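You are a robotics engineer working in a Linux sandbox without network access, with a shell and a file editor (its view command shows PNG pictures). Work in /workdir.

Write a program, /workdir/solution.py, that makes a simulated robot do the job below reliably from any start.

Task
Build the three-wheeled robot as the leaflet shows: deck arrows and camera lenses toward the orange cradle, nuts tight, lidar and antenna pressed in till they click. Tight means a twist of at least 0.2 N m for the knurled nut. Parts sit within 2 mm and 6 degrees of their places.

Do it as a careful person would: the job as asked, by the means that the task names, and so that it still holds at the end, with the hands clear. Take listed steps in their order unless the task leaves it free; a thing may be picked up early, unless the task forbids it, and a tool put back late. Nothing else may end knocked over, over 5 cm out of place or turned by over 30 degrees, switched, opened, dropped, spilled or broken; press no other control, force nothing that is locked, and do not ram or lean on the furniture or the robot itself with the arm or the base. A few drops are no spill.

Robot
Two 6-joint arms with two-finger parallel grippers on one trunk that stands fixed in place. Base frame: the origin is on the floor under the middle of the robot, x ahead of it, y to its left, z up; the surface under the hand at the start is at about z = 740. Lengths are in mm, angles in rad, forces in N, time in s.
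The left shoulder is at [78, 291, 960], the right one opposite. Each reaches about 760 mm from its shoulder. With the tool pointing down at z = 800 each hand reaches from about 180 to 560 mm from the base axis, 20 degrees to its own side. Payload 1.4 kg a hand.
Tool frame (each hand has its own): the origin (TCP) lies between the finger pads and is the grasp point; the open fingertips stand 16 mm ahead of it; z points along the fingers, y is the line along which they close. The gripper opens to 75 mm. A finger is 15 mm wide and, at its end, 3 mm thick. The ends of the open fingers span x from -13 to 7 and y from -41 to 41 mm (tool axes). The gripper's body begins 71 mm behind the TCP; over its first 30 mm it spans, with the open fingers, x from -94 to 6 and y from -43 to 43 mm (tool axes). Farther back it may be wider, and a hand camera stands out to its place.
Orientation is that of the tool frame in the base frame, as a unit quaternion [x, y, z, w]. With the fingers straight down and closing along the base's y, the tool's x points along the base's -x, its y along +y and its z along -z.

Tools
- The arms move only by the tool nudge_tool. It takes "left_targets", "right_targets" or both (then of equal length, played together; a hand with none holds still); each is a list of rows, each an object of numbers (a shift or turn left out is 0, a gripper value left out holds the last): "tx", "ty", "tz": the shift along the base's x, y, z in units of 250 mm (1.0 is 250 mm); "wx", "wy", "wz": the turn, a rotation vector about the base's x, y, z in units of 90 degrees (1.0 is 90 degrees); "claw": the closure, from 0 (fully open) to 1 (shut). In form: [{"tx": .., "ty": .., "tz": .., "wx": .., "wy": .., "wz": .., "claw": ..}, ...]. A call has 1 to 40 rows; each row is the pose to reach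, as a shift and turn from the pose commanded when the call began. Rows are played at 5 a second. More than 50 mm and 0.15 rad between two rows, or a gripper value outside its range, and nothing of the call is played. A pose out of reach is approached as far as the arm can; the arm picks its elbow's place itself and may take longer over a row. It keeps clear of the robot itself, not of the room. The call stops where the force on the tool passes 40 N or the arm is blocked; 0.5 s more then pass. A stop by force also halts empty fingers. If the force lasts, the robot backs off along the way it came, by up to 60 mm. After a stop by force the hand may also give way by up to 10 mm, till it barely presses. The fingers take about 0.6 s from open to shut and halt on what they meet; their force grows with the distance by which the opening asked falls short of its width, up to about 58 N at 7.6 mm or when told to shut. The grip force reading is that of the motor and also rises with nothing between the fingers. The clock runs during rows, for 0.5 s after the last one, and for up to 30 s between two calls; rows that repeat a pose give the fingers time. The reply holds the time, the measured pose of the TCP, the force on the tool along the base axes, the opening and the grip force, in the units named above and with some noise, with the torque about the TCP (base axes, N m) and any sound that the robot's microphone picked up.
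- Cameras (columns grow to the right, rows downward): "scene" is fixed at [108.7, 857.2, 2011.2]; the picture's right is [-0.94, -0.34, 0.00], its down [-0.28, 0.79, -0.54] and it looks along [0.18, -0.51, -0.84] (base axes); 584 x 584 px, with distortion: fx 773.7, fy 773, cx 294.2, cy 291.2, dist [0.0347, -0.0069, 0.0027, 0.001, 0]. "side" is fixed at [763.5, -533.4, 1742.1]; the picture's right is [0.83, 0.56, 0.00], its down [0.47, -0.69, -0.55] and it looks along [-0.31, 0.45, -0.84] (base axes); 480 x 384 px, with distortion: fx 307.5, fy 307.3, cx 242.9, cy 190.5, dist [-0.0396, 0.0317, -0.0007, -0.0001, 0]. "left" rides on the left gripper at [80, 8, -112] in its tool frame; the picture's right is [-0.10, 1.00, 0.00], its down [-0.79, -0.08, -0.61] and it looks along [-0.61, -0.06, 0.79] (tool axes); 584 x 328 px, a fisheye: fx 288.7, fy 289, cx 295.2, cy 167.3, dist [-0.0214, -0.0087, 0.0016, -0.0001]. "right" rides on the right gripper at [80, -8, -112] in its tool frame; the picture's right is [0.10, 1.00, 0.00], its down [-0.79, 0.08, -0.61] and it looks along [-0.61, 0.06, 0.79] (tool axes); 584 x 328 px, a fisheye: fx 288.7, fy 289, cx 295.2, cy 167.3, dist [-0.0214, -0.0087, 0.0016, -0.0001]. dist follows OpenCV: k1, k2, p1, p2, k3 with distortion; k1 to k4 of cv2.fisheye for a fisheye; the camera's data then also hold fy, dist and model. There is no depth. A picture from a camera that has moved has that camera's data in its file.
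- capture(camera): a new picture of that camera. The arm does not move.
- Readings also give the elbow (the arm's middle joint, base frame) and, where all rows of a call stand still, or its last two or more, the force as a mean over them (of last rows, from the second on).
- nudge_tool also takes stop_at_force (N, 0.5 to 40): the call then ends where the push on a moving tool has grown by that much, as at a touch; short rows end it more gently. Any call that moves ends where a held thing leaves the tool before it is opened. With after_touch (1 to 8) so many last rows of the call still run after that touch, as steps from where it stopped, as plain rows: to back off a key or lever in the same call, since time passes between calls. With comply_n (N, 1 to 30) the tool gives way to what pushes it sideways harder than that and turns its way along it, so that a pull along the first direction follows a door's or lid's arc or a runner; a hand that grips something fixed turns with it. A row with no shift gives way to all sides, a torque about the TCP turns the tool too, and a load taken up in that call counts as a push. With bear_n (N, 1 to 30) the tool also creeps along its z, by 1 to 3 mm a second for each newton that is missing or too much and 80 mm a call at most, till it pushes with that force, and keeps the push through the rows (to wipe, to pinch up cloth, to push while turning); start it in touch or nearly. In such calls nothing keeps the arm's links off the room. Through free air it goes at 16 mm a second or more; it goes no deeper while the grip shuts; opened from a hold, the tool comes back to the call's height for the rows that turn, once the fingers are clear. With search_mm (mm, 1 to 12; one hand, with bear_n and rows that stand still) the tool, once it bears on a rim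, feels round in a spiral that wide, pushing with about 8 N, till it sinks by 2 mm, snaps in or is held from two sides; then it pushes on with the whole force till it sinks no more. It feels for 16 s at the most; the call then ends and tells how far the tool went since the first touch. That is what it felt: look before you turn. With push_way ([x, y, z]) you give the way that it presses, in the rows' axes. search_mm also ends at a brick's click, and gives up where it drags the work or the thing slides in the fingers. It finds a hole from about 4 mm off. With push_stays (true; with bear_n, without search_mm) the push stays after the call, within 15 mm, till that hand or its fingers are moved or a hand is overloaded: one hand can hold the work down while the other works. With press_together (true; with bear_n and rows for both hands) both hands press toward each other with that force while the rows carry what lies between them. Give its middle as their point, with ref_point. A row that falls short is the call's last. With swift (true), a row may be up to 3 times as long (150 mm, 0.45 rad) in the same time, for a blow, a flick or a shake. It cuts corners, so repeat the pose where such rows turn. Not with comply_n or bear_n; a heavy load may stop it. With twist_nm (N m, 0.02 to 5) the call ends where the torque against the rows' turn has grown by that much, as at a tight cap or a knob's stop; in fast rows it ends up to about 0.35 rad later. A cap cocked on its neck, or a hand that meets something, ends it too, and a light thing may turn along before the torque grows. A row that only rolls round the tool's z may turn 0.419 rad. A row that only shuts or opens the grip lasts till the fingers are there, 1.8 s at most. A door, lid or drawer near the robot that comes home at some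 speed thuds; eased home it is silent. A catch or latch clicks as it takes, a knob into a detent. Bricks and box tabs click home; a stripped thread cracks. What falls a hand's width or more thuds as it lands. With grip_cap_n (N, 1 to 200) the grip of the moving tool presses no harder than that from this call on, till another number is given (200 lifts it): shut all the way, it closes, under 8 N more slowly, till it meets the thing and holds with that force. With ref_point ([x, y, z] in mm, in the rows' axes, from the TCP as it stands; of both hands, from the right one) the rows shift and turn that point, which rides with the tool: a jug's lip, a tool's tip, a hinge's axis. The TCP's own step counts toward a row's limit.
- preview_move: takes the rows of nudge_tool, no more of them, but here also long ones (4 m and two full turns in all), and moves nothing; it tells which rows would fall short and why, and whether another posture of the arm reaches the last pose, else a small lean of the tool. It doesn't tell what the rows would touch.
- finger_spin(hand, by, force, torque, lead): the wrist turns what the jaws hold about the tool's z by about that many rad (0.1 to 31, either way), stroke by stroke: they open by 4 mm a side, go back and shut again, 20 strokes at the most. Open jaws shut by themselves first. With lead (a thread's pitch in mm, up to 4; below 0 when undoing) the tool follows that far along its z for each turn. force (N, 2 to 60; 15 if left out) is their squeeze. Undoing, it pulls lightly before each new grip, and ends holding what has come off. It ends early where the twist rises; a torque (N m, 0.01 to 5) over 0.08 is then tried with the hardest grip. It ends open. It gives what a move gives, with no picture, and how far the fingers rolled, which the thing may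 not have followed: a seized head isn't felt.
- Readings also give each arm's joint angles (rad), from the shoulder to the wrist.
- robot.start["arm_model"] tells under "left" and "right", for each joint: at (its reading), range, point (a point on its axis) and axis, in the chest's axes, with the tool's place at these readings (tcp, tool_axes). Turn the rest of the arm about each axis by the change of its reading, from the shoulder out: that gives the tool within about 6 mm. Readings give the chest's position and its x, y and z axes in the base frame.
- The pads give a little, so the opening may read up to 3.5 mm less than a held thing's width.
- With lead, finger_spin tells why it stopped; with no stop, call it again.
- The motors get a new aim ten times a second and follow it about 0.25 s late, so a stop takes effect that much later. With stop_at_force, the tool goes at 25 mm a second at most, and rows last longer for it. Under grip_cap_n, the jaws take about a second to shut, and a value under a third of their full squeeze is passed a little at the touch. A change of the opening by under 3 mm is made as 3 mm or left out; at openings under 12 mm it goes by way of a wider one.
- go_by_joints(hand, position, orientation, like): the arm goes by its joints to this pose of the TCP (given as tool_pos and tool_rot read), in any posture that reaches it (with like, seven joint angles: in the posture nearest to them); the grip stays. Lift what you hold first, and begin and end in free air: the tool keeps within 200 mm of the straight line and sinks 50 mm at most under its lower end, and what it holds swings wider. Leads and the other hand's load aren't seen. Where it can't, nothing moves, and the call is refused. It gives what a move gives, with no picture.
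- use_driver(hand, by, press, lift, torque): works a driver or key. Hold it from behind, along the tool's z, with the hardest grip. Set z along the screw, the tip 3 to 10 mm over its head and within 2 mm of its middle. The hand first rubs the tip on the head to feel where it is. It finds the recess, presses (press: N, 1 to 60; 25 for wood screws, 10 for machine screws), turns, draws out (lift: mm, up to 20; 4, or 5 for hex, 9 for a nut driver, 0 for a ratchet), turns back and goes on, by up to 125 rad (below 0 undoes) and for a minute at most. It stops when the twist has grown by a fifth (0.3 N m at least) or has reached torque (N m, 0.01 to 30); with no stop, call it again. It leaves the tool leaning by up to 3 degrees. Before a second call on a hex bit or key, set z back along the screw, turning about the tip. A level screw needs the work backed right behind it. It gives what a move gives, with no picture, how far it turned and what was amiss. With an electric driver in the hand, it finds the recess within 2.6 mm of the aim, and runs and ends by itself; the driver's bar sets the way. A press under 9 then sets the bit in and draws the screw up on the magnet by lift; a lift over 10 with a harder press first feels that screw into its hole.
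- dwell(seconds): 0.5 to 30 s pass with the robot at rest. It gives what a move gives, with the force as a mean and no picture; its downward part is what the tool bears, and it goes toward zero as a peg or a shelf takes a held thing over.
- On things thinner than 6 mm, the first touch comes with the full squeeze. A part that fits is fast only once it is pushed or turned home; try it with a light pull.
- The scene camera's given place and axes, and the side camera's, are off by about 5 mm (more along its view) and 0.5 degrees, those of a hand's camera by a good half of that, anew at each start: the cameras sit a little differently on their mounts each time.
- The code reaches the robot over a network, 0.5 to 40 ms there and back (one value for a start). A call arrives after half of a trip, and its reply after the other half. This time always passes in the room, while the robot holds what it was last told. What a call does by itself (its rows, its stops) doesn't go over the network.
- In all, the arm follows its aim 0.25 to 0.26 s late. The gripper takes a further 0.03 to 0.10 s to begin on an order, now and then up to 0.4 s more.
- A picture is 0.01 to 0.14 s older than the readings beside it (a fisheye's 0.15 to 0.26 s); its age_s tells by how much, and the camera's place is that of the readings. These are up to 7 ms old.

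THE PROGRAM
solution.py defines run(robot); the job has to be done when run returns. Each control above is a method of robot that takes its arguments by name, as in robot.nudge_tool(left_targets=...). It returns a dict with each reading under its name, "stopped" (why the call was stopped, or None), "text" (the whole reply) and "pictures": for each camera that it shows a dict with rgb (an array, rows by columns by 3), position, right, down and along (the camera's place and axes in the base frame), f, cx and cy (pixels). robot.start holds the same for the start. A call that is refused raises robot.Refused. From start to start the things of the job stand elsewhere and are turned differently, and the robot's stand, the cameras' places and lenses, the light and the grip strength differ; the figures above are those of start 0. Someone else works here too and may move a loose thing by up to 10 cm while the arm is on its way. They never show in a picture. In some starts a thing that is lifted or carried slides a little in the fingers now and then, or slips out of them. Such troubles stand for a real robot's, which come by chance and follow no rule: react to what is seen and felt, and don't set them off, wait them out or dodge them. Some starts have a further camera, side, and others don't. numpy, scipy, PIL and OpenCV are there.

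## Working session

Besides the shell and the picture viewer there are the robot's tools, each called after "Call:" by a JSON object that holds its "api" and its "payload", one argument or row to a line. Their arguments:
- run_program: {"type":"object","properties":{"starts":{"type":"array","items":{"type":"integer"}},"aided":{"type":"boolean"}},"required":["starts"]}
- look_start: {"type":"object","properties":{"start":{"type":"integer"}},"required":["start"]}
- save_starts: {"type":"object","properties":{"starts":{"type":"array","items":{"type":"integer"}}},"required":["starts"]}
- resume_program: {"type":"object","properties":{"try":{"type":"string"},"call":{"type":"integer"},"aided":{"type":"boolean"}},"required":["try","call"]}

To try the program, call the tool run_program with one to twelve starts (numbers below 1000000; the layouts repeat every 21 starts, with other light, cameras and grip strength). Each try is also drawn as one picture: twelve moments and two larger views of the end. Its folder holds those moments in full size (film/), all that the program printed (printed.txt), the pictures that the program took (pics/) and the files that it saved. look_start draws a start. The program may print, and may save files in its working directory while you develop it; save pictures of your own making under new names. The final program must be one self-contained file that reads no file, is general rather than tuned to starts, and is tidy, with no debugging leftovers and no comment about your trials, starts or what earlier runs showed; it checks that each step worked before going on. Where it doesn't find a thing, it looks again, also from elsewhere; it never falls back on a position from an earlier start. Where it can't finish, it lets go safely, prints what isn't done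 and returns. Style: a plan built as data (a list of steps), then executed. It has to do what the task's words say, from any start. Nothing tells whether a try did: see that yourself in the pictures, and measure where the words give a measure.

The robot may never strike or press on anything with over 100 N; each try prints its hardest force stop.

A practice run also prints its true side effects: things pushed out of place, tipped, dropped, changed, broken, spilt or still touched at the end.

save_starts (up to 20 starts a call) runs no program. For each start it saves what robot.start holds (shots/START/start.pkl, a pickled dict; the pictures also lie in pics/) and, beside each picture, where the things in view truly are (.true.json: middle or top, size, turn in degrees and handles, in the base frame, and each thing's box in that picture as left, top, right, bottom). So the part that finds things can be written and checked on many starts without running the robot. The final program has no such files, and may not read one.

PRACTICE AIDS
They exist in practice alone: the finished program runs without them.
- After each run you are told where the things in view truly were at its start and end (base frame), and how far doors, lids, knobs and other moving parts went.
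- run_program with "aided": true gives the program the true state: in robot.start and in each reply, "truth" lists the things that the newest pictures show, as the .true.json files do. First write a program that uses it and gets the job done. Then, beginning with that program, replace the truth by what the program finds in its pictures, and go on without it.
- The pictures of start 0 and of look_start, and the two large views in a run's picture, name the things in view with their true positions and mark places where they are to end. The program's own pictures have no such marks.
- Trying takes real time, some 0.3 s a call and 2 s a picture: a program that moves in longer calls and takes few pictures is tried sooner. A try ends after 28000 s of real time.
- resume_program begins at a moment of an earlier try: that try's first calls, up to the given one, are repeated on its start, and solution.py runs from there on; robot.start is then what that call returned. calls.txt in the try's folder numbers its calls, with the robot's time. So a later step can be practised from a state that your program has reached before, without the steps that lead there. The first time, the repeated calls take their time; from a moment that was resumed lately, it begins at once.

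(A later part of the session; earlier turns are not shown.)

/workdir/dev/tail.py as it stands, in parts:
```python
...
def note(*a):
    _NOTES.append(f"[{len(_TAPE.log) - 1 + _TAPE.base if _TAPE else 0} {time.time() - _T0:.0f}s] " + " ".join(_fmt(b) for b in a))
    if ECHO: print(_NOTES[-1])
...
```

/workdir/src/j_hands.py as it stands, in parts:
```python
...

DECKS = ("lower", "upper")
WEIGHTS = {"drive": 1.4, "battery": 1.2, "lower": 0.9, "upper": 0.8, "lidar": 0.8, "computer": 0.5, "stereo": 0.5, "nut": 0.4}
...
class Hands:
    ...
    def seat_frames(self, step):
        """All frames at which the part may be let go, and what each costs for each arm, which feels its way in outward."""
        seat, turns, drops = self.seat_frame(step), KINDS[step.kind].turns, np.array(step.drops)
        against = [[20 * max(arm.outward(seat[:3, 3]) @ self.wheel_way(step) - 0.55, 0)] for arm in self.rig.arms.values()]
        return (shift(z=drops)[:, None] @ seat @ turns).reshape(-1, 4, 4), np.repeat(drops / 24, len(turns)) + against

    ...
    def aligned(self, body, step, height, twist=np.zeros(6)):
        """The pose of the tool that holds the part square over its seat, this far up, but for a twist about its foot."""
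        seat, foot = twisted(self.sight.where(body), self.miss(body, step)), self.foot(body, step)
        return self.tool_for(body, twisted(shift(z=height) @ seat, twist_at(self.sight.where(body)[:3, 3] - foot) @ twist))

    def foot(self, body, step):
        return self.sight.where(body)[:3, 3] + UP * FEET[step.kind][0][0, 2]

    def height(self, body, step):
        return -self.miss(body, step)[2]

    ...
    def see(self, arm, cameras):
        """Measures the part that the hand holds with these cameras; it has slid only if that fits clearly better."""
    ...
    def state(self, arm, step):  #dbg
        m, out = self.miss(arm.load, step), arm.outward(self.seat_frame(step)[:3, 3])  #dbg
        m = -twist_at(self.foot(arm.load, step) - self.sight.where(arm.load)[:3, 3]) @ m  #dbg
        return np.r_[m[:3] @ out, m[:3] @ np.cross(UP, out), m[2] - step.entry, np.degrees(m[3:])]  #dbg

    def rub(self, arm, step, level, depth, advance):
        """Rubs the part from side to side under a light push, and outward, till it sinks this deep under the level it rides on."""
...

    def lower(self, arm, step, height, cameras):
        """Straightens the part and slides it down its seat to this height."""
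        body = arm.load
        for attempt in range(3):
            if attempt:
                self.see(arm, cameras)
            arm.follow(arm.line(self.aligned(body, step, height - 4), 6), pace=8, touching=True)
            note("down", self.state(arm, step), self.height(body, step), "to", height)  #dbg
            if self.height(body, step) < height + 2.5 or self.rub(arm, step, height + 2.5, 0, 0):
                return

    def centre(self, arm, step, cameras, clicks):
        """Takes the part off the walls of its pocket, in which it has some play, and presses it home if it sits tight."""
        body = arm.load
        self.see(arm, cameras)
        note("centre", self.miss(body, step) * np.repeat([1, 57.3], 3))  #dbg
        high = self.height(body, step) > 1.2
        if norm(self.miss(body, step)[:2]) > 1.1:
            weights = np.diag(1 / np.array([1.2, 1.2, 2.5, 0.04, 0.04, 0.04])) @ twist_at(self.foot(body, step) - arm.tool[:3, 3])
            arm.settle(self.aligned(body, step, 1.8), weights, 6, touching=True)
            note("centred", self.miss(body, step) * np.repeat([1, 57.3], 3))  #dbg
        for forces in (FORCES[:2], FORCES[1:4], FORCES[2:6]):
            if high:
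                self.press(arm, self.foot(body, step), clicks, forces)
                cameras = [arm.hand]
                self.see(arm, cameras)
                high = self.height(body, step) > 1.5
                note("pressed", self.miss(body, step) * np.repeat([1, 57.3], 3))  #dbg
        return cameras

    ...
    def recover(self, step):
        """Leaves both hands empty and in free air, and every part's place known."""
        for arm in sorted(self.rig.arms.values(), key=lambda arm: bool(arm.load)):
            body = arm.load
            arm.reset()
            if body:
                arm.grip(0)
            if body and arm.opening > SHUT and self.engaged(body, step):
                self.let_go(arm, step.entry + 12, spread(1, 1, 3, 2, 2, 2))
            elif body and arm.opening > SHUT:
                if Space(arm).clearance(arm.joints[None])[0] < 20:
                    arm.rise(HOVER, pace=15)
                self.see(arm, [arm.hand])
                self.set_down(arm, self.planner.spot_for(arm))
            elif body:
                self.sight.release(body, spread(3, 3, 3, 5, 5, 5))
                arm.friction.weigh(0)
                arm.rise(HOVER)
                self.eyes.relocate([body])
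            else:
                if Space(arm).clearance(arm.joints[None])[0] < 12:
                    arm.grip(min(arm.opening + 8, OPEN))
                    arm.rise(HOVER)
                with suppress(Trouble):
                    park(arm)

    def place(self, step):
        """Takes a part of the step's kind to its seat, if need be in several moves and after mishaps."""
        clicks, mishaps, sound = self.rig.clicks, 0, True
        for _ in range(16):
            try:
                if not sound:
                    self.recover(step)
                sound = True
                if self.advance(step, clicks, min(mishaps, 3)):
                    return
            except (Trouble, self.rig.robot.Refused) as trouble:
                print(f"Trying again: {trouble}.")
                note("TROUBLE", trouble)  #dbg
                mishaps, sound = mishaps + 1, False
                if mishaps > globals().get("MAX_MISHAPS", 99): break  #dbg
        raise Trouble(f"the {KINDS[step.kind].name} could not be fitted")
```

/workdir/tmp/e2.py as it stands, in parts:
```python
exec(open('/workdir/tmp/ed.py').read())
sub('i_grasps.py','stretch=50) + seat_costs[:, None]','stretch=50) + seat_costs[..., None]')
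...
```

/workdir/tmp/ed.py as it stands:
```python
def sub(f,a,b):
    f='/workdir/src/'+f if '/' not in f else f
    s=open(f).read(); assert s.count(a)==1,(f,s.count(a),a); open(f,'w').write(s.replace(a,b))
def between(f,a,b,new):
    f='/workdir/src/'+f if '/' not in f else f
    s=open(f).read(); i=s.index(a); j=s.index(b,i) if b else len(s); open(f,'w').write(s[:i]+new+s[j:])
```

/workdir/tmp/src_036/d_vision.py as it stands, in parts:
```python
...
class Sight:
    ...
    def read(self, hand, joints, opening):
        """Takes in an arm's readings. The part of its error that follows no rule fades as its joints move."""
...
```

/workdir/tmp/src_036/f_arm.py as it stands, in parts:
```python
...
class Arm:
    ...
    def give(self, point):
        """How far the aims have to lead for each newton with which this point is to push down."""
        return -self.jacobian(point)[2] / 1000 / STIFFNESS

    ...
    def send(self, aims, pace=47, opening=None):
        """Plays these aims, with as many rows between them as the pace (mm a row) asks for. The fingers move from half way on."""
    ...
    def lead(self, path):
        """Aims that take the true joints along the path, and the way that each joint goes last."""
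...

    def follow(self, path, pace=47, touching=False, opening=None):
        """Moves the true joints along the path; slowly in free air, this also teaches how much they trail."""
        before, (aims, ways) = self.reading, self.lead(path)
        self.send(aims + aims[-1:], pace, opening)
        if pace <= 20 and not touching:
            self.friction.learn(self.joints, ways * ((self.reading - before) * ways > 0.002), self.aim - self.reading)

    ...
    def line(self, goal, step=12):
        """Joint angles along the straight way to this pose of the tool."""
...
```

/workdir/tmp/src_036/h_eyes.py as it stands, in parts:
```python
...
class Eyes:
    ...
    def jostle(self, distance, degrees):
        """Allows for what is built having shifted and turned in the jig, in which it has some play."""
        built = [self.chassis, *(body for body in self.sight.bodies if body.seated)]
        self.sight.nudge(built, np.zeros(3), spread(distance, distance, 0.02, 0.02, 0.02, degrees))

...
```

```bash
cd /workdir; for d in runs/0[23]*; do [ -f $d/notes.txt ] || continue; echo $d; awk '/=== STEP/{k=$NF} /\] down/{ if (k=="short"||k=="long"||k=="lower"||k=="upper") print k, $0}' $d/notes.txt | sed 's/  */ /g' | cut -c1-140; done | head -120
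```

```text
runs/020_start14
runs/021_start14
runs/022_start14
runs/023_start14
runs/024_start14
runs/025_start14
runs/026_start14
runs/027_start11
short [262 547s] down [ 0.8 -0.94 -87.32 -0.03 0.15 0. ] 13.68 to 12.00
short [398 785s] down [ 1.21 -0.44 -71. 0.37 -0.61 -0. ] 30.00 to 24.00
short [405 805s] down [ 0.79 1.36 -71.17 0.43 -0.44 -0. ] 29.83 to 24.00
short [412 824s] down [ 0.96 1.63 -71.34 0.56 -0.32 0. ] 29.66 to 24.00
short [450 912s] down [ 0.28 -0.3 -101.09 -0.18 -0.2 -0. ] -0.09 to 0.00
runs/028_start16
runs/029_start16
short [240 495s] down [ 1.93 -0.47 -101.79 -0.64 -0.36 0. ] -0.79 to 0.00
short [278 580s] down [ 1.42 2.4 -100.64 -0.1 0.04 0. ] 0.36 to 0.00
short [316 681s] down [ 0.98 -0.13 -100.88 0.42 -0.15 -0. ] 0.12 to 0.00
lower [350 764s] down [ 0.66 -1.1 -71.25 -0.08 0.31 0.45] -0.25 to 0.00
long [544 1239s] down [ 0.43 0.97 -67.03 0.21 -0.17 -0. ] -0.03 to 0.00
long [577 1336s] down [ -0.38 -0.43 -66.21 0.18 -0.3 -0. ] 0.79 to 0.00
long [615 1481s] down [ 0.91 -1.15 -65.62 0.11 -0.49 -0. ] 1.38 to 0.00
upper [644 1579s] down [ -0.34 0.43 -16.05 0.28 0.02 0.14] 0.95 to 0.00
runs/030_start14
runs/031_start13
runs/032_start13
runs/033_start13
runs/034_start13
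runs/035_start95
short [222 455s] down [ 0.61 -0.2 -101.72 0.22 -0.35 -0. ] -0.72 to 0.00
short [255 543s] down [ 0.79 -1.23 -95.28 -0.75 -0.5 -0. ] 5.72 to 0.00
short [262 565s] down [ 0.92 -2.07 -95.57 -1.59 -1.48 -0. ] 5.43 to 0.00
short [269 586s] down [ 1.38 -2.06 -94.63 -1.14 -1.35 -0. ] 6.37 to 0.00
short [307 683s] down [ 0.46 0.87 -100.17 0.3 0.18 0. ] 0.83 to 0.00
lower [344 764s] down [ -0.29 0.08 -70.62 0.28 0.18 -0.16] 0.38 to 0.00
long [470 1108s] down [ 0.79 1.31 -66.2 0.35 -0.09 0. ] 0.80 to 0.00
long [506 1223s] down [ 0.97 0.43 -66.59 0.32 -0.04 0. ] 0.41 to 0.00
long [537 1299s] down [ 0.99 -0.1 -66.12 0.2 -0.41 0. ] 0.88 to 0.00
upper [569 1368s] down [ 0.28 0.58 -16.12 0.34 0.1 -0.1 ] 0.88 to 0.00
runs/037_start115
short [497 789s] down [ 38.58 4.55 -24.98 -6.78 -8.65 -0. ] 76.02 to 0.00
short [502 808s] down [ 29.68 6.19 -26.8 -6.82 -9.15 -0. ] 74.20 to 0.00
short [601 1004s] down [ 26.87 -4.51 -25.19 8.58 -4.33 0.03] 75.81 to 0.00
short [606 1030s] down [ 21.17 6.75 -28.78 8.04 -7.05 0.04] 72.22 to 0.00
short [611 1050s] down [ 9.2 8.82 -41.59 7.23 -4.35 0.03] 59.41 to 0.00
short [637 1092s] down [ 3.35 -0.28 -71.87 -3.82 -0.73 0.01] 29.13 to 0.00
short [646 1123s] down [ 3.11 1.38 -71.73 -3.75 -0.1 0. ] 29.27 to 0.00
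short [655 1150s] down [ 3.39 0.9 -71.41 -3.65 -0.37 0. ] 29.59 to 0.00
short [738 1337s] down [ 36.53 12.48 -41.24 9.59 -6.71 0. ] 59.76 to 0.00
short [743 1352s] down [ 32.49 10.44 -40.36 9.11 -7.02 0. ] 60.64 to 0.00
short [748 1367s] down [ 27.19 11.5 -42.92 7.96 -6.04 0. ] 58.08 to 0.00
short [792 1449s] down [ 12.15 -3.87 -63.33 -3.63 -2.26 0.01] 37.67 to 0.00
short [797 1464s] down [ 13.74 -2.73 -62.56 -4.97 -2.25 0.01] 38.44 to 0.00
short [802 1482s] down [ 14.74 -3.04 -61.9 -5.91 -2.34 0.01] 39.10 to 0.00
short [879 1671s] down [ 13.05 -8.47 -61.72 -5.2 -2. 0.01] 39.28 to 0.00
short [884 1689s] down [ 15.3 -4.02 -61.68 -7.03 -3.03 0.02] 39.32 to 0.00
short [889 1706s] down [ 16.41 -0.03 -63.06 -7.99 -2.78 0.02] 37.94 to 0.00
```

```bash
cd /workdir; cat > tmp/e3.py <<'EOF'
exec(open("tmp/ed.py").read())
sub("src/f_arm.py", '''    def follow(self, path, pace=47, touching=False, opening=None):
        """Moves the true joints along the path; slowly in free air, this also teaches how much they trail."""
        before, (aims, ways) = self.reading, self.lead(path)
        self.send(aims + aims[-1:], pace, opening)
''', '''    def follow(self, path, pace=47, touching=False, opening=None, push=0):
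        """Moves the true joints along the path; slowly in free air, this also teaches how much they trail."""
        before, (aims, ways) = self.reading, self.lead(path)
        self.send(np.array(aims + aims[-1:]) + push, pace, opening)
''')
between("src/j_hands.py", '    def lower(self, arm, step, height, cameras):', '    def centre(', '''    def lower(self, arm, step, height, cameras):
        """Straightens the part and slides it down its seat to this height, in strides that grow as long as it follows.

        A spacer wedges on its stud if the soft wrist gives way, so for it the aims lead by a push straight down.
        """
        body, stalls = arm.load, 0
        stride, force, end = (4, 3, height - 1) if step.kind in SPACERS else (14, 0, height - 4)
        while stalls < 5:
            start, push = self.height(body, step), (force + 2 * stalls) * arm.give(self.foot(body, step))
            stride = min(stride, start - end)
            arm.follow(arm.line(self.aligned(body, step, start - stride), 6), pace=8, touching=True, push=push)
            now = self.height(body, step)
            note("down", self.state(arm, step), now, "to", height, "stride", stride, "lag", np.degrees(arm.aim - arm.reading))  #dbg
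            if now < height + 2.5:
                return
            if start - now > max(0.4 * stride, 1.5):
                stride = min(2 * stride, 30)
                continue
            stride, stalls = 8, stalls + 1
            if stalls % 2:
                self.rub(arm, step, now - 2.5, 0, 0)
            else:
                self.see(arm, cameras)

''')
sub("src/j_hands.py", 'DECKS = ("lower", "upper")', 'DECKS, SPACERS = ("lower", "upper"), ("short", "long")')
sub("src/j_hands.py", '[[20 * max(arm.outward', '[[40 * max(arm.outward')
sub("src/j_hands.py", '''        """Leaves both hands empty and in free air, and every part's place known."""
''', '''        """Leaves both hands empty and in free air, and every part's place known."""
        self.eyes.jostle(1.5, 2)
''')
EOF
cat tmp/ed.py; python tmp/e3.py && grep -n "def lower" -A32 src/j_hands.py; cat dev/m_main.py; cat dev/m_full.py
```

```text
def sub(f,a,b):
    f='/workdir/src/'+f if '/' not in f else f
    s=open(f).read(); assert s.count(a)==1,(f,s.count(a),a); open(f,'w').write(s.replace(a,b))
def between(f,a,b,new):
    f='/workdir/src/'+f if '/' not in f else f
    s=open(f).read(); i=s.index(a); j=s.index(b,i) if b else len(s); open(f,'w').write(s[:i]+new+s[j:])
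307:    def lower(self, arm, step, height, cameras):
308-        """Straightens the part and slides it down its seat to this height, in strides that grow as long as it follows.
309-
310-        A spacer wedges on its stud if the soft wrist gives way, so for it the aims lead by a push straight down.
311-        """
312-        body, stalls = arm.load, 0
313-        stride, force, end = (4, 3, height - 1) if step.kind in SPACERS else (14, 0, height - 4)
314-        while stalls < 5:
315-            start, push = self.height(body, step), (force + 2 * stalls) * arm.give(self.foot(body, step))
316-            stride = min(stride, start - end)
317-            arm.follow(arm.line(self.aligned(body, step, start - stride), 6), pace=8, touching=True, push=push)
318-            now = self.height(body, step)
319-            note("down", self.state(arm, step), now, "to", height, "stride", stride, "lag", np.degrees(arm.aim - arm.reading))  #dbg
320-            if now < height + 2.5:
321-                return
322-            if start - now > max(0.4 * stride, 1.5):
323-                stride = min(2 * stride, 30)
324-                continue
325-            stride, stalls = 8, stalls + 1
326-            if stalls % 2:
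327-                self.rub(arm, step, now - 2.5, 0, 0)
328-            else:
329-                self.see(arm, cameras)
330-
331-    def centre(self, arm, step, cameras, clicks):
332-        """Takes the part off the walls of its pocket, in which it has some play, and presses it home if it sits tight."""
333-        body = arm.load
334-        self.see(arm, cameras)
335-        note("centre", self.miss(body, step) * np.repeat([1, 57.3], 3))  #dbg
336-        high = self.height(body, step) > 1.2
337-        if norm(self.miss(body, step)[:2]) > 1.1:
338-            weights = np.diag(1 / np.array([1.2, 1.2, 2.5, 0.04, 0.04, 0.04])) @ twist_at(self.foot(body, step) - arm.tool[:3, 3])
339-            arm.settle(self.aligned(body, step, 1.8), weights, 6, touching=True)
RESUME = None; FIRST = 0; LAST = 19
def resume(run, n):
    import glob
    _TAPE.base = n
    eyes = thaw(open(glob.glob(f"/workdir/runs/{run}*/state_{n}.bin")[0], "rb").read())
    for k, v in dict(clicks=0, still=False).items(): eyes.rig.__dict__.setdefault(k, v)
    for h, arm in eyes.rig.arms.items(): arm.__dict__.setdefault('friction', Friction(h)); arm.__dict__.setdefault('stopped', False)
    eyes.__dict__.setdefault('faced', [])
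    if not eyes.parts("jig"):
        S = eyes.sight; f = S.where(eyes.chassis); S.tie(S.add("jig", f, np.eye(6)), eyes.chassis, f, spread(0.3, 0.3, 0.1, 0.01, 0.01, 0.05))
    return eyes
def dev_main(robot):
    if RESUME: eyes = resume(*RESUME)
    else:
        eyes = Eyes(Rig(robot))
        eyes.calibrate(); eyes.survey(); checkpoint(eyes, "surveyed")
    hands = Hands(eyes)
    for k, step in list(enumerate(PLAN))[FIRST:LAST]:
        note("=== STEP", k, step.kind)
        hands.place(step); checkpoint(eyes, f"done {k}")
def dev_main(robot): _final_run(robot)
```

```bash
cd /workdir; cat > tmp/e4.py <<'EOF'
exec(open("tmp/ed.py").read())
sub("j_hands.py", '''place known."""
        self.eyes.jostle(1.5, 2)
''', '''place known."""
''')
sub("j_hands.py", '''                if not sound:
                    self.recover(step)
''', '''                if not sound:
                    self.eyes.jostle(1.5, 2)
                    self.recover(step)
''')
EOF
python tmp/e4.py; grep -n "def nudge" -A16 src/d_vision.py; cp -r src tmp/src_038; python dev/build.py dev/m_main.py "RESUME=('037',60)" FIRST=0 LAST=7 && python -c "import ast;ast.parse(open('solution.py').read())"; ls runs/037_start115/ | head -20; grep -n "^TIME_CAP\|^MAX_MISHAPS\|^RESUME\|^FIRST\|^LAST" solution.py
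```

```text
312:    def nudge(self, bodies, step, cov):
313-        """Takes these bodies to have moved as one by this step, give or take a twist about the first."""
314-        origin, levers = self.where(bodies[0])[:3, 3], np.zeros((len(self.belief.cov), 6))
315-        for body in bodies:
316-            levers[self.belief.span(body)] = twist_at(self.where(body)[:3, 3] - origin)
317-            self.belief.values[body] = pose(at=step) @ self.belief.values[body]
318-        self.belief.cov += levers @ cov @ levers.T
319-
320-    def on_bench(self, points, margin=5):
321-        spot = carry(inverse(self.station), points)[..., :2]
322-        return ((spot > BENCH_AREA[0] + margin) & (spot < BENCH_AREA[1] - margin)).all(-1)
323-
324-    def cast(self, picture, rays, skip=None):
325-        """Depth, material and normal that each ray of the picture should meet."""
326-        camera = self.where(picture)
327-        origin, ways = camera[:3, 3], rays @ camera[:3, :3].T
328-        depth = np.where(ways[:, 2] < -0.01, (BENCH - origin[2]) / np.minimum(ways[:, 2], -0.01), 1e5)
built 2689 lines
calls.txt
film
film.png
notes.txt
pics
printed.txt
solution.py
state_147.bin
state_248.bin
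state_464.bin
state_60.bin
state_669.bin
tape.pkl
2666:RESUME = None; FIRST = 0; LAST = 19
2687:RESUME=('037',60)
2688:FIRST=0
2689:LAST=7
```

Call:
{"api": "resume_program", "payload": {
  "try": "037_start115",
  "call": 60
}}

```text
start 115: the program ran to its end; ended at 426 s after 214 calls; force stops 0; side effects: none; picture: runs/038_start115/film.png
truly, at the start (base frame, mm): drive unit middle [391.0, 440.0, 771.0], turned 180.0 degrees; drive unit middle [517.0, 462.0, 761.0], turned -23.0 degrees; drive unit middle [465.0, 352.0, 761.0], turned -2.0 degrees; short spacer middle [368.0, 99.0, 755.0], turned -31.0 degrees; short spacer middle [461.0, -267.0, 755.0], turned -93.0 degrees; short spacer middle [457.0, -365.0, 755.0], turned 46.0 degrees; long spacer middle [450.0, -179.0, 765.0], turned 168.0 degrees; long spacer middle [610.0, -255.0, 747.0], turned -25.0 degrees; long spacer middle [350.0, -192.0, 771.0], turned -154.0 degrees; lower deck middle [623.0, 302.0, 760.0], turned -179.0 degrees; upper deck middle [570.0, -155.0, 761.0], turned -90.0 degrees; robot battery middle [778.0, 411.0, 755.0], turned 47.0 degrees; robot computer middle [631.0, 490.0, 751.0], turned -46.0 degrees; stereo camera middle [344.0, -408.0, 754.0], turned 128.0 degrees; knurled nut middle [430.0, -73.0, 748.0], turned -48.0 degrees; knurled nut middle [446.0, -122.0, 748.0], turned -88.0 degrees
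truly, at the end (base frame, mm): drive unit middle [451.0, 80.0, 785.0], turned 180.0 degrees; drive unit middle [561.0, 17.0, 785.0], turned -60.0 degrees; drive unit middle [561.0, 143.0, 785.0], turned 60.0 degrees; short spacer middle [590.0, 80.0, 785.0], turned 4.0 degrees; short spacer middle [461.0, -267.0, 755.0], turned -93.0 degrees; short spacer middle [457.0, -365.0, 755.0], turned 46.0 degrees; long spacer middle [450.0, -179.0, 765.0], turned 168.0 degrees; long spacer middle [610.0, -255.0, 747.0], turned -25.0 degrees; long spacer middle [350.0, -192.0, 771.0], turned -154.0 degrees; lower deck middle [623.0, 302.0, 760.0], turned -179.0 degrees; upper deck middle [570.0, -155.0, 761.0], turned -90.0 degrees; robot battery middle [778.0, 411.0, 755.0], turned 47.0 degrees; robot computer middle [631.0, 490.0, 751.0], turned -46.0 degrees; stereo camera middle [344.0, -408.0, 754.0], turned 128.0 degrees; knurled nut middle [430.0, -73.0, 748.0], turned -48.0 degrees; knurled nut middle [446.0, -122.0, 748.0], turned -88.0 degrees
Trying again: the short spacer does not sit right.
pend(eyes.look(eyes.nearest_arm(target), target, 170, 300, 40, unlike=unit(np.array(views) * (1, 1, 0))))
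                                                                                          ~~~~~~~~~~~~~~~~^~~~~~~~~~~
ValueError: operands could not be broadcast together with shapes (0,) (3,) 

calls 214 pics 51 real 380s in calls 300s
```

```bash
cd /workdir; W=230 ./n 038 "  swing\|checkpoint\|  see" | cut -c1-230
```

```text
/workdir/runs/038_start115
[60 48s] === STEP 0 drive
[60 48s] plan drive direct inf best 3.89 pick 0.30 seat 1.01
[60 48s] move left 35.10 False [388.92 551.08 761.81] [ 7.45 42.56 98.64 20.92 3.21 8.59] [ 34.01 46.77 89.45 43.09 -18.95 -85.75]
[67 57s] pick miss [ 1.16 -0.59 0.8 0. 0.08 -0.01] above 37.00 opening 51.10
[69 59s] gripped 35.80 35.10 49.30
[77 76s] set down [-0.6 -1.01 1.56 -0.1 0.22 -0.15]
[82 80s] relocate (drive) ([391.68 441.01 771.04])
[88 88s] plan drive direct 1.04 best 1.04 pick 0.29 seat 1.01
[88 88s] move left 35.10 True [453.7 80.92 785.02] [ 21.92 32.23 111.42 21.78 5.78 21.05] [-28.28 47.19 79.94 39.95 -6.52 -27.53]
[95 95s] pick miss [ 0.43 -0.35 -0.45 0.03 -0.03 -0.04] above 27.52 opening 51.10
[97 96s] gripped 35.50 35.10 50.40
[105 112s] hover [-4.49 1.42 9.31 2.58 3.5 0.08]
[109 118s] approach [-1.17 -1.14 5.81 2.76 3.51 -0.18] lean [ 2.95 3.82 -0. ]
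[110 119s] rub 0 [-4.54 0.88 -2.79 3.26 4.44 0.11] swing 7 lag [ 0.61 0.98 -0.92 0.05 -0.01 0.09]
[111 121s] rub 1 [-4.39 -1.35 -7.9 3.42 4.61 -0.23] swing 7.00 lag [-0.61 1.11 -1.23 0.43 0.21 -0.02]
[112 123s] down [ -0.31 1.8 -12.33 0.2 -0.23 0.02] -0.93 to 0.00 stride 7.50 lag [ 0.25 -1.79 0.44 -1.2 1.13 0.66]
[118 128s] verify 0.61 [ 0.1 0.17 0.52 -0.39 -0.19 0.44] 0.62 [-0.09 0.24 0.75 0.28 -0.11 0.3 ]
[118 128s] === STEP 1 drive
[118 129s] plan drive direct 16.97 best 9.16 pick 0.30 seat 4.72
[118 129s] move left 35.10 False [394.12 -0.49 761.81] [20.81 53.81 78.87 26.94 17.08 41.01] [-39.02 43.11 99.83 12.25 9.36 18.87]
[126 138s] pick miss [-0.84 1.1 -0.24 -0.4 -0.11 0.03] above 37.00 opening 51.10
[128 139s] gripped 35.50 35.10 49.60
[137 158s] set down [-0.86 0.98 0.17 0.29 0.22 -0.06]
[142 163s] relocate (drive) ([394.81 -1.82 761.66])
[149 174s] plan drive direct 6.77 best 6.77 pick 0.32 seat 4.73
[149 174s] move right 51.20 True [570.84 13.62 785.02] [ 36.09 29.81 134.94 -22.22 6.03 90.25] [ 21.91 61.21 62.4 31.25 -11.39 82.9 ]
[156 183s] pick miss [-0.89 -0.54 -0.5 0.56 -0.16 -0.02] above 36.10 opening 59.20
[158 185s] gripped 52.80 51.20 50.10
[166 200s] hover [-5.51 -2.23 11.09 -4.8 0.51 0.05]
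[170 209s] approach [-0.22 -2.09 6.45 -4.84 -0.05 0.08] lean [-4.78 0.65 0. ]
[171 211s] rub 0 [-2.19 0.67 -0.12 -5.17 0.51 0.44] swing 7 lag [ 0.54 1.15 -0.85 -0.09 0.22 -0.06]
[172 212s] rub 1 [-2.17 -2.16 -0.54 -5.22 0.58 0.16] swing 7.00 lag [-0.44 1.26 -0.9 -0.21 0.18 -0.07]
[173 214s] rub 2 [-1.95 0.65 -0.27 -5.22 0.52 0.44] swing 8.07 lag [ 0.64 1.36 -1.02 -0.21 0.18 -0.06]
[174 216s] rub 3 [-1.44 -4.84 -1.11 -5.15 0.59 -0.09] swing 9.14 lag [-0.36 1.13 -0.98 -0.21 0.25 -0.08]
[175 217s] rub 4 [-1.14 1.19 -2.45 -5.3 0.56 0.41] swing 9.15 lag [ 0.64 1.16 -1. -0.19 -0.07 -0.18]
[176 219s] rub 5 [-1.57 -2.53 -6.11 -5.48 0.72 0.09] swing 8.94 lag [-0.65 1.11 -1.14 0.01 -0.22 -0.09]
[177 222s] down [ 0.03 -2.06 -11.36 -0.04 -0.02 0.31] 0.04 to 0.00 stride 9.29 lag [-0.06 -2.8 1. -3.05 -1.55 1.45]
[183 228s] verify 0.61 [-0.7 0.05 1.08 -0.41 -0.76 -0.23] 0.62 [-0.78 0.04 1.34 -0.58 -0.91 -0.26]
[183 228s] === STEP 2 drive
[183 228s] plan drive direct 3.99 best 3.99 pick 0.30 seat 3.41
[183 228s] move left 51.20 True [570.95 148.52 785.03] [ 26.34 40.74 113.63 9.35 -49.32 -93.25] [-19.74 62.48 58.53 42.53 -34.94 -77.44]
[191 239s] pick miss [ 0.88 -0.73 -0.38 0.19 -0.18 0.07] above 37.00 opening 65.20
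[193 240s] gripped 52.80 51.20 49.80
[201 260s] hover [-5.69 3.26 10.18 4.93 0.8 -0.23]
[205 268s] approach [-2.41 2.25 4.64 5.06 0.73 -0.1 ] lean [ 4.78 0.63 -0. ]
[206 271s] rub 0 [-2.9 3.5 -0.1 5.3 1.09 0.01] swing 7 lag [ 0.3 1.05 -0.4 -0.16 -0.02 0.07]
[207 272s] rub 1 [-2.4 -1.2 -0.23 5.38 1.02 -0.48] swing 7.00 lag [-0.58 1.37 -0.4 -0.25 0.07 0.06]
[208 274s] rub 2 [-2.87 0.79 -1.46 5.41 1.17 -0.28] swing 7.32 lag [ 0.51 1.33 -0.56 -0.26 0.05 0.07]
[209 276s] rub 3 [-3.2 -1.44 -4.82 5.52 1.4 -0.53] swing 8.72 lag [-0.75 0.99 -0.51 -0.15 0.06 0.07]
[210 279s] down [ -2.23 1.76 -11.97 0.94 0.45 0.24] -0.57 to 0.00 stride 10.58 lag [ 0.4 -2.59 1.43 -2.66 1.29 -0.76]
[216 284s] verify 0.61 [-0.56 -0.2 0.08 -0.49 1.1 0.27] 0.62 [-0.63 -0.25 0.11 -0.51 1.25 0.34]
[216 285s] === STEP 3 short
[216 287s] plan short direct 1.25 best 1.25 pick 0.41 seat 0.94
[216 287s] move left 14 True [596.75 81.89 785.05] [-17.3 33.66 134.91 -23.73 42.13 43.7 ] [-16.64 53.63 85.57 -8.37 21.83 17.49]
[224 297s] pick miss [ 1.42 -2.15 0.51 0.61 0.17 -0.32] above 25.87 opening 30.00
[227 299s] gripped 14.10 14 50.20
[235 314s] hover [-3.37 1.75 11.85 -1.55 -5.13 -0. ]
[239 319s] approach [-0.43 0.75 4.99 -1.24 -5.31 0. ] lean [-1.24 -4.61 0. ]
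[240 320s] rub 0 [-1.18 2.28 -1.1 -1.07 -4.68 0. ] swing 7 lag [ 0.31 1.46 -0.5 1.22 -0.25 0.09]
[241 322s] rub 1 [-1.16 0.83 -1.22 -1.07 -4.63 0. ] swing 7.00 lag [-0.77 1.74 -0.56 1.1 -0.35 0.07]
[242 323s] rub 2 [-0.94 2.49 -1.35 -1.04 -4.65 0. ] swing 8.62 lag [ 0.47 1.72 -0.66 1.11 -0.26 0.07]
[243 325s] rub 3 [-0.39 -1.44 -1.61 -1.07 -4.67 0. ] swing 10.16 lag [-0.75 1.66 -0.65 1.1 -0.35 -0.04]
[244 327s] rub 4 [ 0.27 1.72 -2.24 -1.08 -4.65 0. ] swing 10.78 lag [ 0.74 1.57 -0.6 1.1 -0.46 0.07]
[245 330s] rub 5 [ 0.65 -0.84 -2.76 -1.01 -4.66 0. ] swing 11.72 lag [-0.91 1.82 -0.66 1.11 -0.18 0.07]
[246 332s] rub 6 [ 0.64 1.63 -6.21 -0.85 -4.42 0. ] swing 12.00 lag [ 1. 1.51 -0.71 1.33 -0.07 0.07]
[247 335s] down [ -0.51 -0.66 -18.29 0.46 0.09 0. ] 82.71 to 0.00 stride 4 lag [-0.15 1.8 -1.08 4.59 0.89 -1.38]
[248 338s] down [ -2.21 1.02 -36.71 0.59 0.73 0. ] 64.29 to 0.00 stride 8 lag [ 0.41 1.57 1.56 1.4 0.99 -1.03]
[249 341s] down [ -2.62 -0.63 -61.87 0.53 0.78 0. ] 39.13 to 0.00 stride 16 lag [-0.23 1.64 1.73 1.02 0.68 -1.09]
[250 345s] down [ -2.96 1.09 -99.47 0.33 0.49 0. ] 1.53 to 0.00 stride 30 lag [ 0.34 1.94 1.25 1.58 0.75 -0.88]
[256 351s] verify 0.00 [ 0. 0. 0. -0. 0. -0.] 0.00 [ 0. 0. 0. -0. 0. -0.]
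[260 357s] verify 0.00 [ 0. 0. 0. -0. 0. -0.] 0.51 [ 6.98 5.17 12.11 -0.32 2.43 -0. ]
[263 361s] verify 0.00 [ 0. 0. 0. -0. 0. -0.] 0.68 [ 7.67 5.88 5.33 -15.65 -23.7 -0. ]
[263 361s] TROUBLE the short spacer does not sit right
[264 364s] plan short direct 20.64 best 20.64 pick 19.45 seat 0.94
[264 364s] move right 14 True [597.36 81.64 785.07] [ 26.53 72.21 47.48 16.06 -33.79 7.06] [34.07 61.9 66.04 0.67 -9.37 -6.49]
[267 369s] relocate (short) ([589.69 75.74 779.73])
[274 380s] verify 0.00 [0. 0. 0. 0. 0. 0.] 0.00 [0. 0. 0. 0. 0. 0.]
[274 380s] Traceback (most recent call last):
 File "solution.py", line 2659, in run
 try: dev_main(_TAPE)
 ~~~~~~~~^^^^^^^
 File "solution.py", line 2685, in dev_main
 ~~~~~~~~~~~^^^^^^
 File "solution.py", line 2559, in place
 if self.advance(step, clicks, min(mishaps, 3)):
 ~~~~~~~~~~~~^^^^^^^^^^^^^^^^^^^^^^^^^^^^^^^
 File "solution.py", line 2487, in advance
 self.verify(body, step, [])
 ~~~~~~~~~~~^^^^^^^^^^^^^^^^
 File "solution.py", line 2451, in verify
 pictures.append(eyes.look(eyes.nearest_arm(target), target, 170, 300, 40, unlike=unit(np.array(views) * (1, 1, 0))))
 ~~~~~~~~~~~~~~~~^~~~~~~~~~~
ValueError: operands could not be broadcast together with shapes (0,) (3,) 
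```

```bash
cd /workdir; ls runs/038_start115/pics | tail -30 | grep png; cat tmp/pics.py; grep -n "^\[25[0-9]\|^\[26[0-9]\|^\[27[0-9]" runs/038_start115/notes.txt | sed 's/  */ /g' | cut -c1-200
```

```text
250_left.png
251_right.png
255_left.png
258_left.png
266_left.png
269_left.png
274_left.png
275_right.png
293_left.png
294_right.png
298_left.png
302_left.png
306_right.png
311_left.png
314_left.png
# pics.py RUN scale cols idx... : pictures of a tape by call number (resumed runs: offset by base)
exec(open('/workdir/dev/dv.py').read())
import re
run=sys.argv[1]; sc=float(sys.argv[2]); cols=int(sys.argv[3]); L=tape(run)
base=int(re.match(r'\[(\d+)',open(rundir(run)+'/notes.txt').read())[1]); base=base if base>20 else 0
caps=[i+base for i,e in enumerate(L) if e[0]=='capture']
want=[]
for a in sys.argv[4:]:
    lo,_,hi=a.partition('-'); want+=[c for c in caps if int(lo)<=c<=int(hi or lo)]
ims=[]
for c in want:
    cam=L[c-base][1]['camera']; im=L[c-base][2]['pictures'][cam]['rgb']
    im=cv2.resize((255*(im/255.)**.75).astype(np.uint8),None,fx=sc,fy=sc,interpolation=cv2.INTER_CUBIC); cv2.putText(im,f'{c} {cam}',(4,14),0,.5,(255,255,0),1); ims.append(im)
print(want); sheet(ims,cols)
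310:[250 345s] down [ -2.96 1.09 -99.47 0.33 0.49 0. ] 1.53 to 0.00 stride 30 lag [ 0.34 1.94 1.25 1.58 0.75 -0.88]
311:[255 350s] fit left chassis 0.70 154 (0.67 1747.12) moved [ 3.33 -1.06 0.57 -0.06 -0.49 0.3 ] sd [1.99 1.22 1.13 0.17 0.32 0.53]
312:[256 351s] fit right chassis 0.78 64 (0.59 320.28) moved [-0.7 -0.27 -0.49 -0.08 0.05 0.17] sd [0.79 0.63 0.65 0.1 0.13 0.42]
313:[256 351s] verify 0.00 [ 0. 0. 0. -0. 0. -0.] 0.00 [ 0. 0. 0. -0. 0. -0.]
314:[260 357s] fit left chassis 0.17 320 (3.38 23976.80) moved [ 0.52 0.41 -0.08 0.04 -0.07 -0.2 ] sd [1.68 1.07 1.01 0.18 0.3 0.35]
315:[260 357s] fit left short 0.12 55 (-2.73 734.91) moved [ 0.58 2.78 -0.39 -0.65 0.13 0.27] sd [1.67 1.37 1.34 1.21 1.24 1.54]
316:[260 357s] fit left short 0.51 37 (1.33 566.60) moved [ -9.02 -5.82 -12.98 0.28 -2.1 1.32] sd [3.37 3.21 8.09 6. 6.01 6.01]
317:[260 357s] verify 0.00 [ 0. 0. 0. -0. 0. -0.] 0.51 [ 6.98 5.17 12.11 -0.32 2.43 -0. ]
318:[263 360s] fit left chassis 0.23 312 (3.04 18561.43) moved [-2.45 0.38 -0.47 0.06 0.35 -0.44] sd [1.74 1.09 1.02 0.18 0.31 0.35]
319:[263 360s] fit left short 0.12 55 (-2.73 734.93) moved [ 0.58 2.78 -0.38 -0.64 0.13 0.27] sd [1.67 1.37 1.34 1.21 1.24 1.54]
320:[263 360s] fit left short 0.11 50 (-1.73 574.60) moved [-0.59 -0.57 -0.15 0.17 -0.04 -0.06] sd [1.71 1.38 1.33 1.21 1.24 1.54]
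321:[263 361s] fit left short 0.68 40 (1.15 775.54) moved [-8.79 -6.25 -5.69 15.96 23.68 1.47] sd [ 4.76 4.64 12.06 9. 9.01 9.01]
322:[263 361s] verify 0.00 [ 0. 0. 0. -0. 0. -0.] 0.68 [ 7.67 5.88 5.33 -15.65 -23.7 -0. ]
323:[263 361s] TROUBLE the short spacer does not sit right
324:[264 364s] plan short direct 20.64 best 20.64 pick 19.45 seat 0.94
325:[264 364s] move right 14 True [597.36 81.64 785.07] [ 26.53 72.21 47.48 16.06 -33.79 7.06] [34.07 61.9 66.04 0.67 -9.37 -6.49]
326:[267 369s] fit right chassis 0.76 228 (2.69 6013.47) moved [ 0.62 -1.87 -0.47 -0.01 0.09 -0.61] sd [2.19 1.86 1.19 0.18 0.31 2.03]
327:[267 369s] fit right lower 0.71 110 (3.69 1403.89) moved [ 1.65 -0.71 -0.2 -0.05 0. -0.22] sd [1.27 0.87 0.4 0.13 0.14 0.21]
328:[267 369s] fit right battery 0.74 40 (3.07 343.91) moved [ 0.04 0.19 -0.03 0.3 0.11 0.3 ] sd [0.51 0.59 0.42 0.35 0.39 0.31]
329:[267 369s] fit right short 0.20 54 (1.01 1352.57) moved [-0.9 0.72 2.42 -1.41 -2.93 0.75] sd [2.17 1.48 2.92 4.01 3.43 7.6 ]
330:[267 369s] relocate (short) ([589.69 75.74 779.73])
331:[271 376s] fit left chassis 0.78 320 (4.59 16349.14) moved [-5.15 1.28 -0.19 0.22 0.6 -0.16] sd [1.87 1.71 1.03 0.23 0.27 0.24]
332:[274 379s] fit left chassis 0.68 320 (3.94 12877.37) moved [ 2.93 0.85 -1.78 -0.15 -0.02 0.04] sd [1.32 1.57 1.09 0.26 0.25 0.2 ]
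333:[274 380s] fit right short 0.84 59 (3.83 1310.89) moved [-0.48 -0.45 1.95 6.44 0.54 -0.17] sd [2.51 2.53 3.11 6. 6. 4. ]
334:[274 380s] fit left short 0.83 44 (0.86 400.69) moved [ 0.82 1.11 -1.31 -3.02 1.07 0.29] sd [0.58 0.89 0.57 1.04 0.76 3.97]
335:[274 380s] fit left short 0.77 33 (-0.76 255.25) moved [ 0.15 0.05 -0.04 -0.72 0.2 1.24] sd [0.24 0.29 0.49 0.55 0.59 3.74]
336:[274 380s] candidate short [596.99 80.19 783.67] 811.29 0.82 0.76
337:[274 380s] fit right short 0.84 50 (3.77 1327.19) moved [-1.16 -2.05 1.08 2.78 -0.94 -0.33] sd [2.51 2.53 3.11 6. 6. 4. ]
338:[274 380s] fit left short 0.82 45 (0.86 401.81) moved [ 1.15 1.88 -1.19 -2.26 0.96 -1.48] sd [0.7 1.17 0.56 1.21 0.74 3.97]
339:[274 380s] fit left short 0.76 35 (-0.74 256.09) moved [ 0.19 0.11 0.01 -0.65 0.21 0.84] sd [0.25 0.29 0.49 0.59 0.55 3.73]
340:[274 380s] found short [597.21 80.94 784.71]
341:[274 380s] verify 0.00 [0. 0. 0. 0. 0. 0.] 0.00 [0. 0. 0. 0. 0. 0.]
342:[274 380s] Traceback (most recent call last):
```

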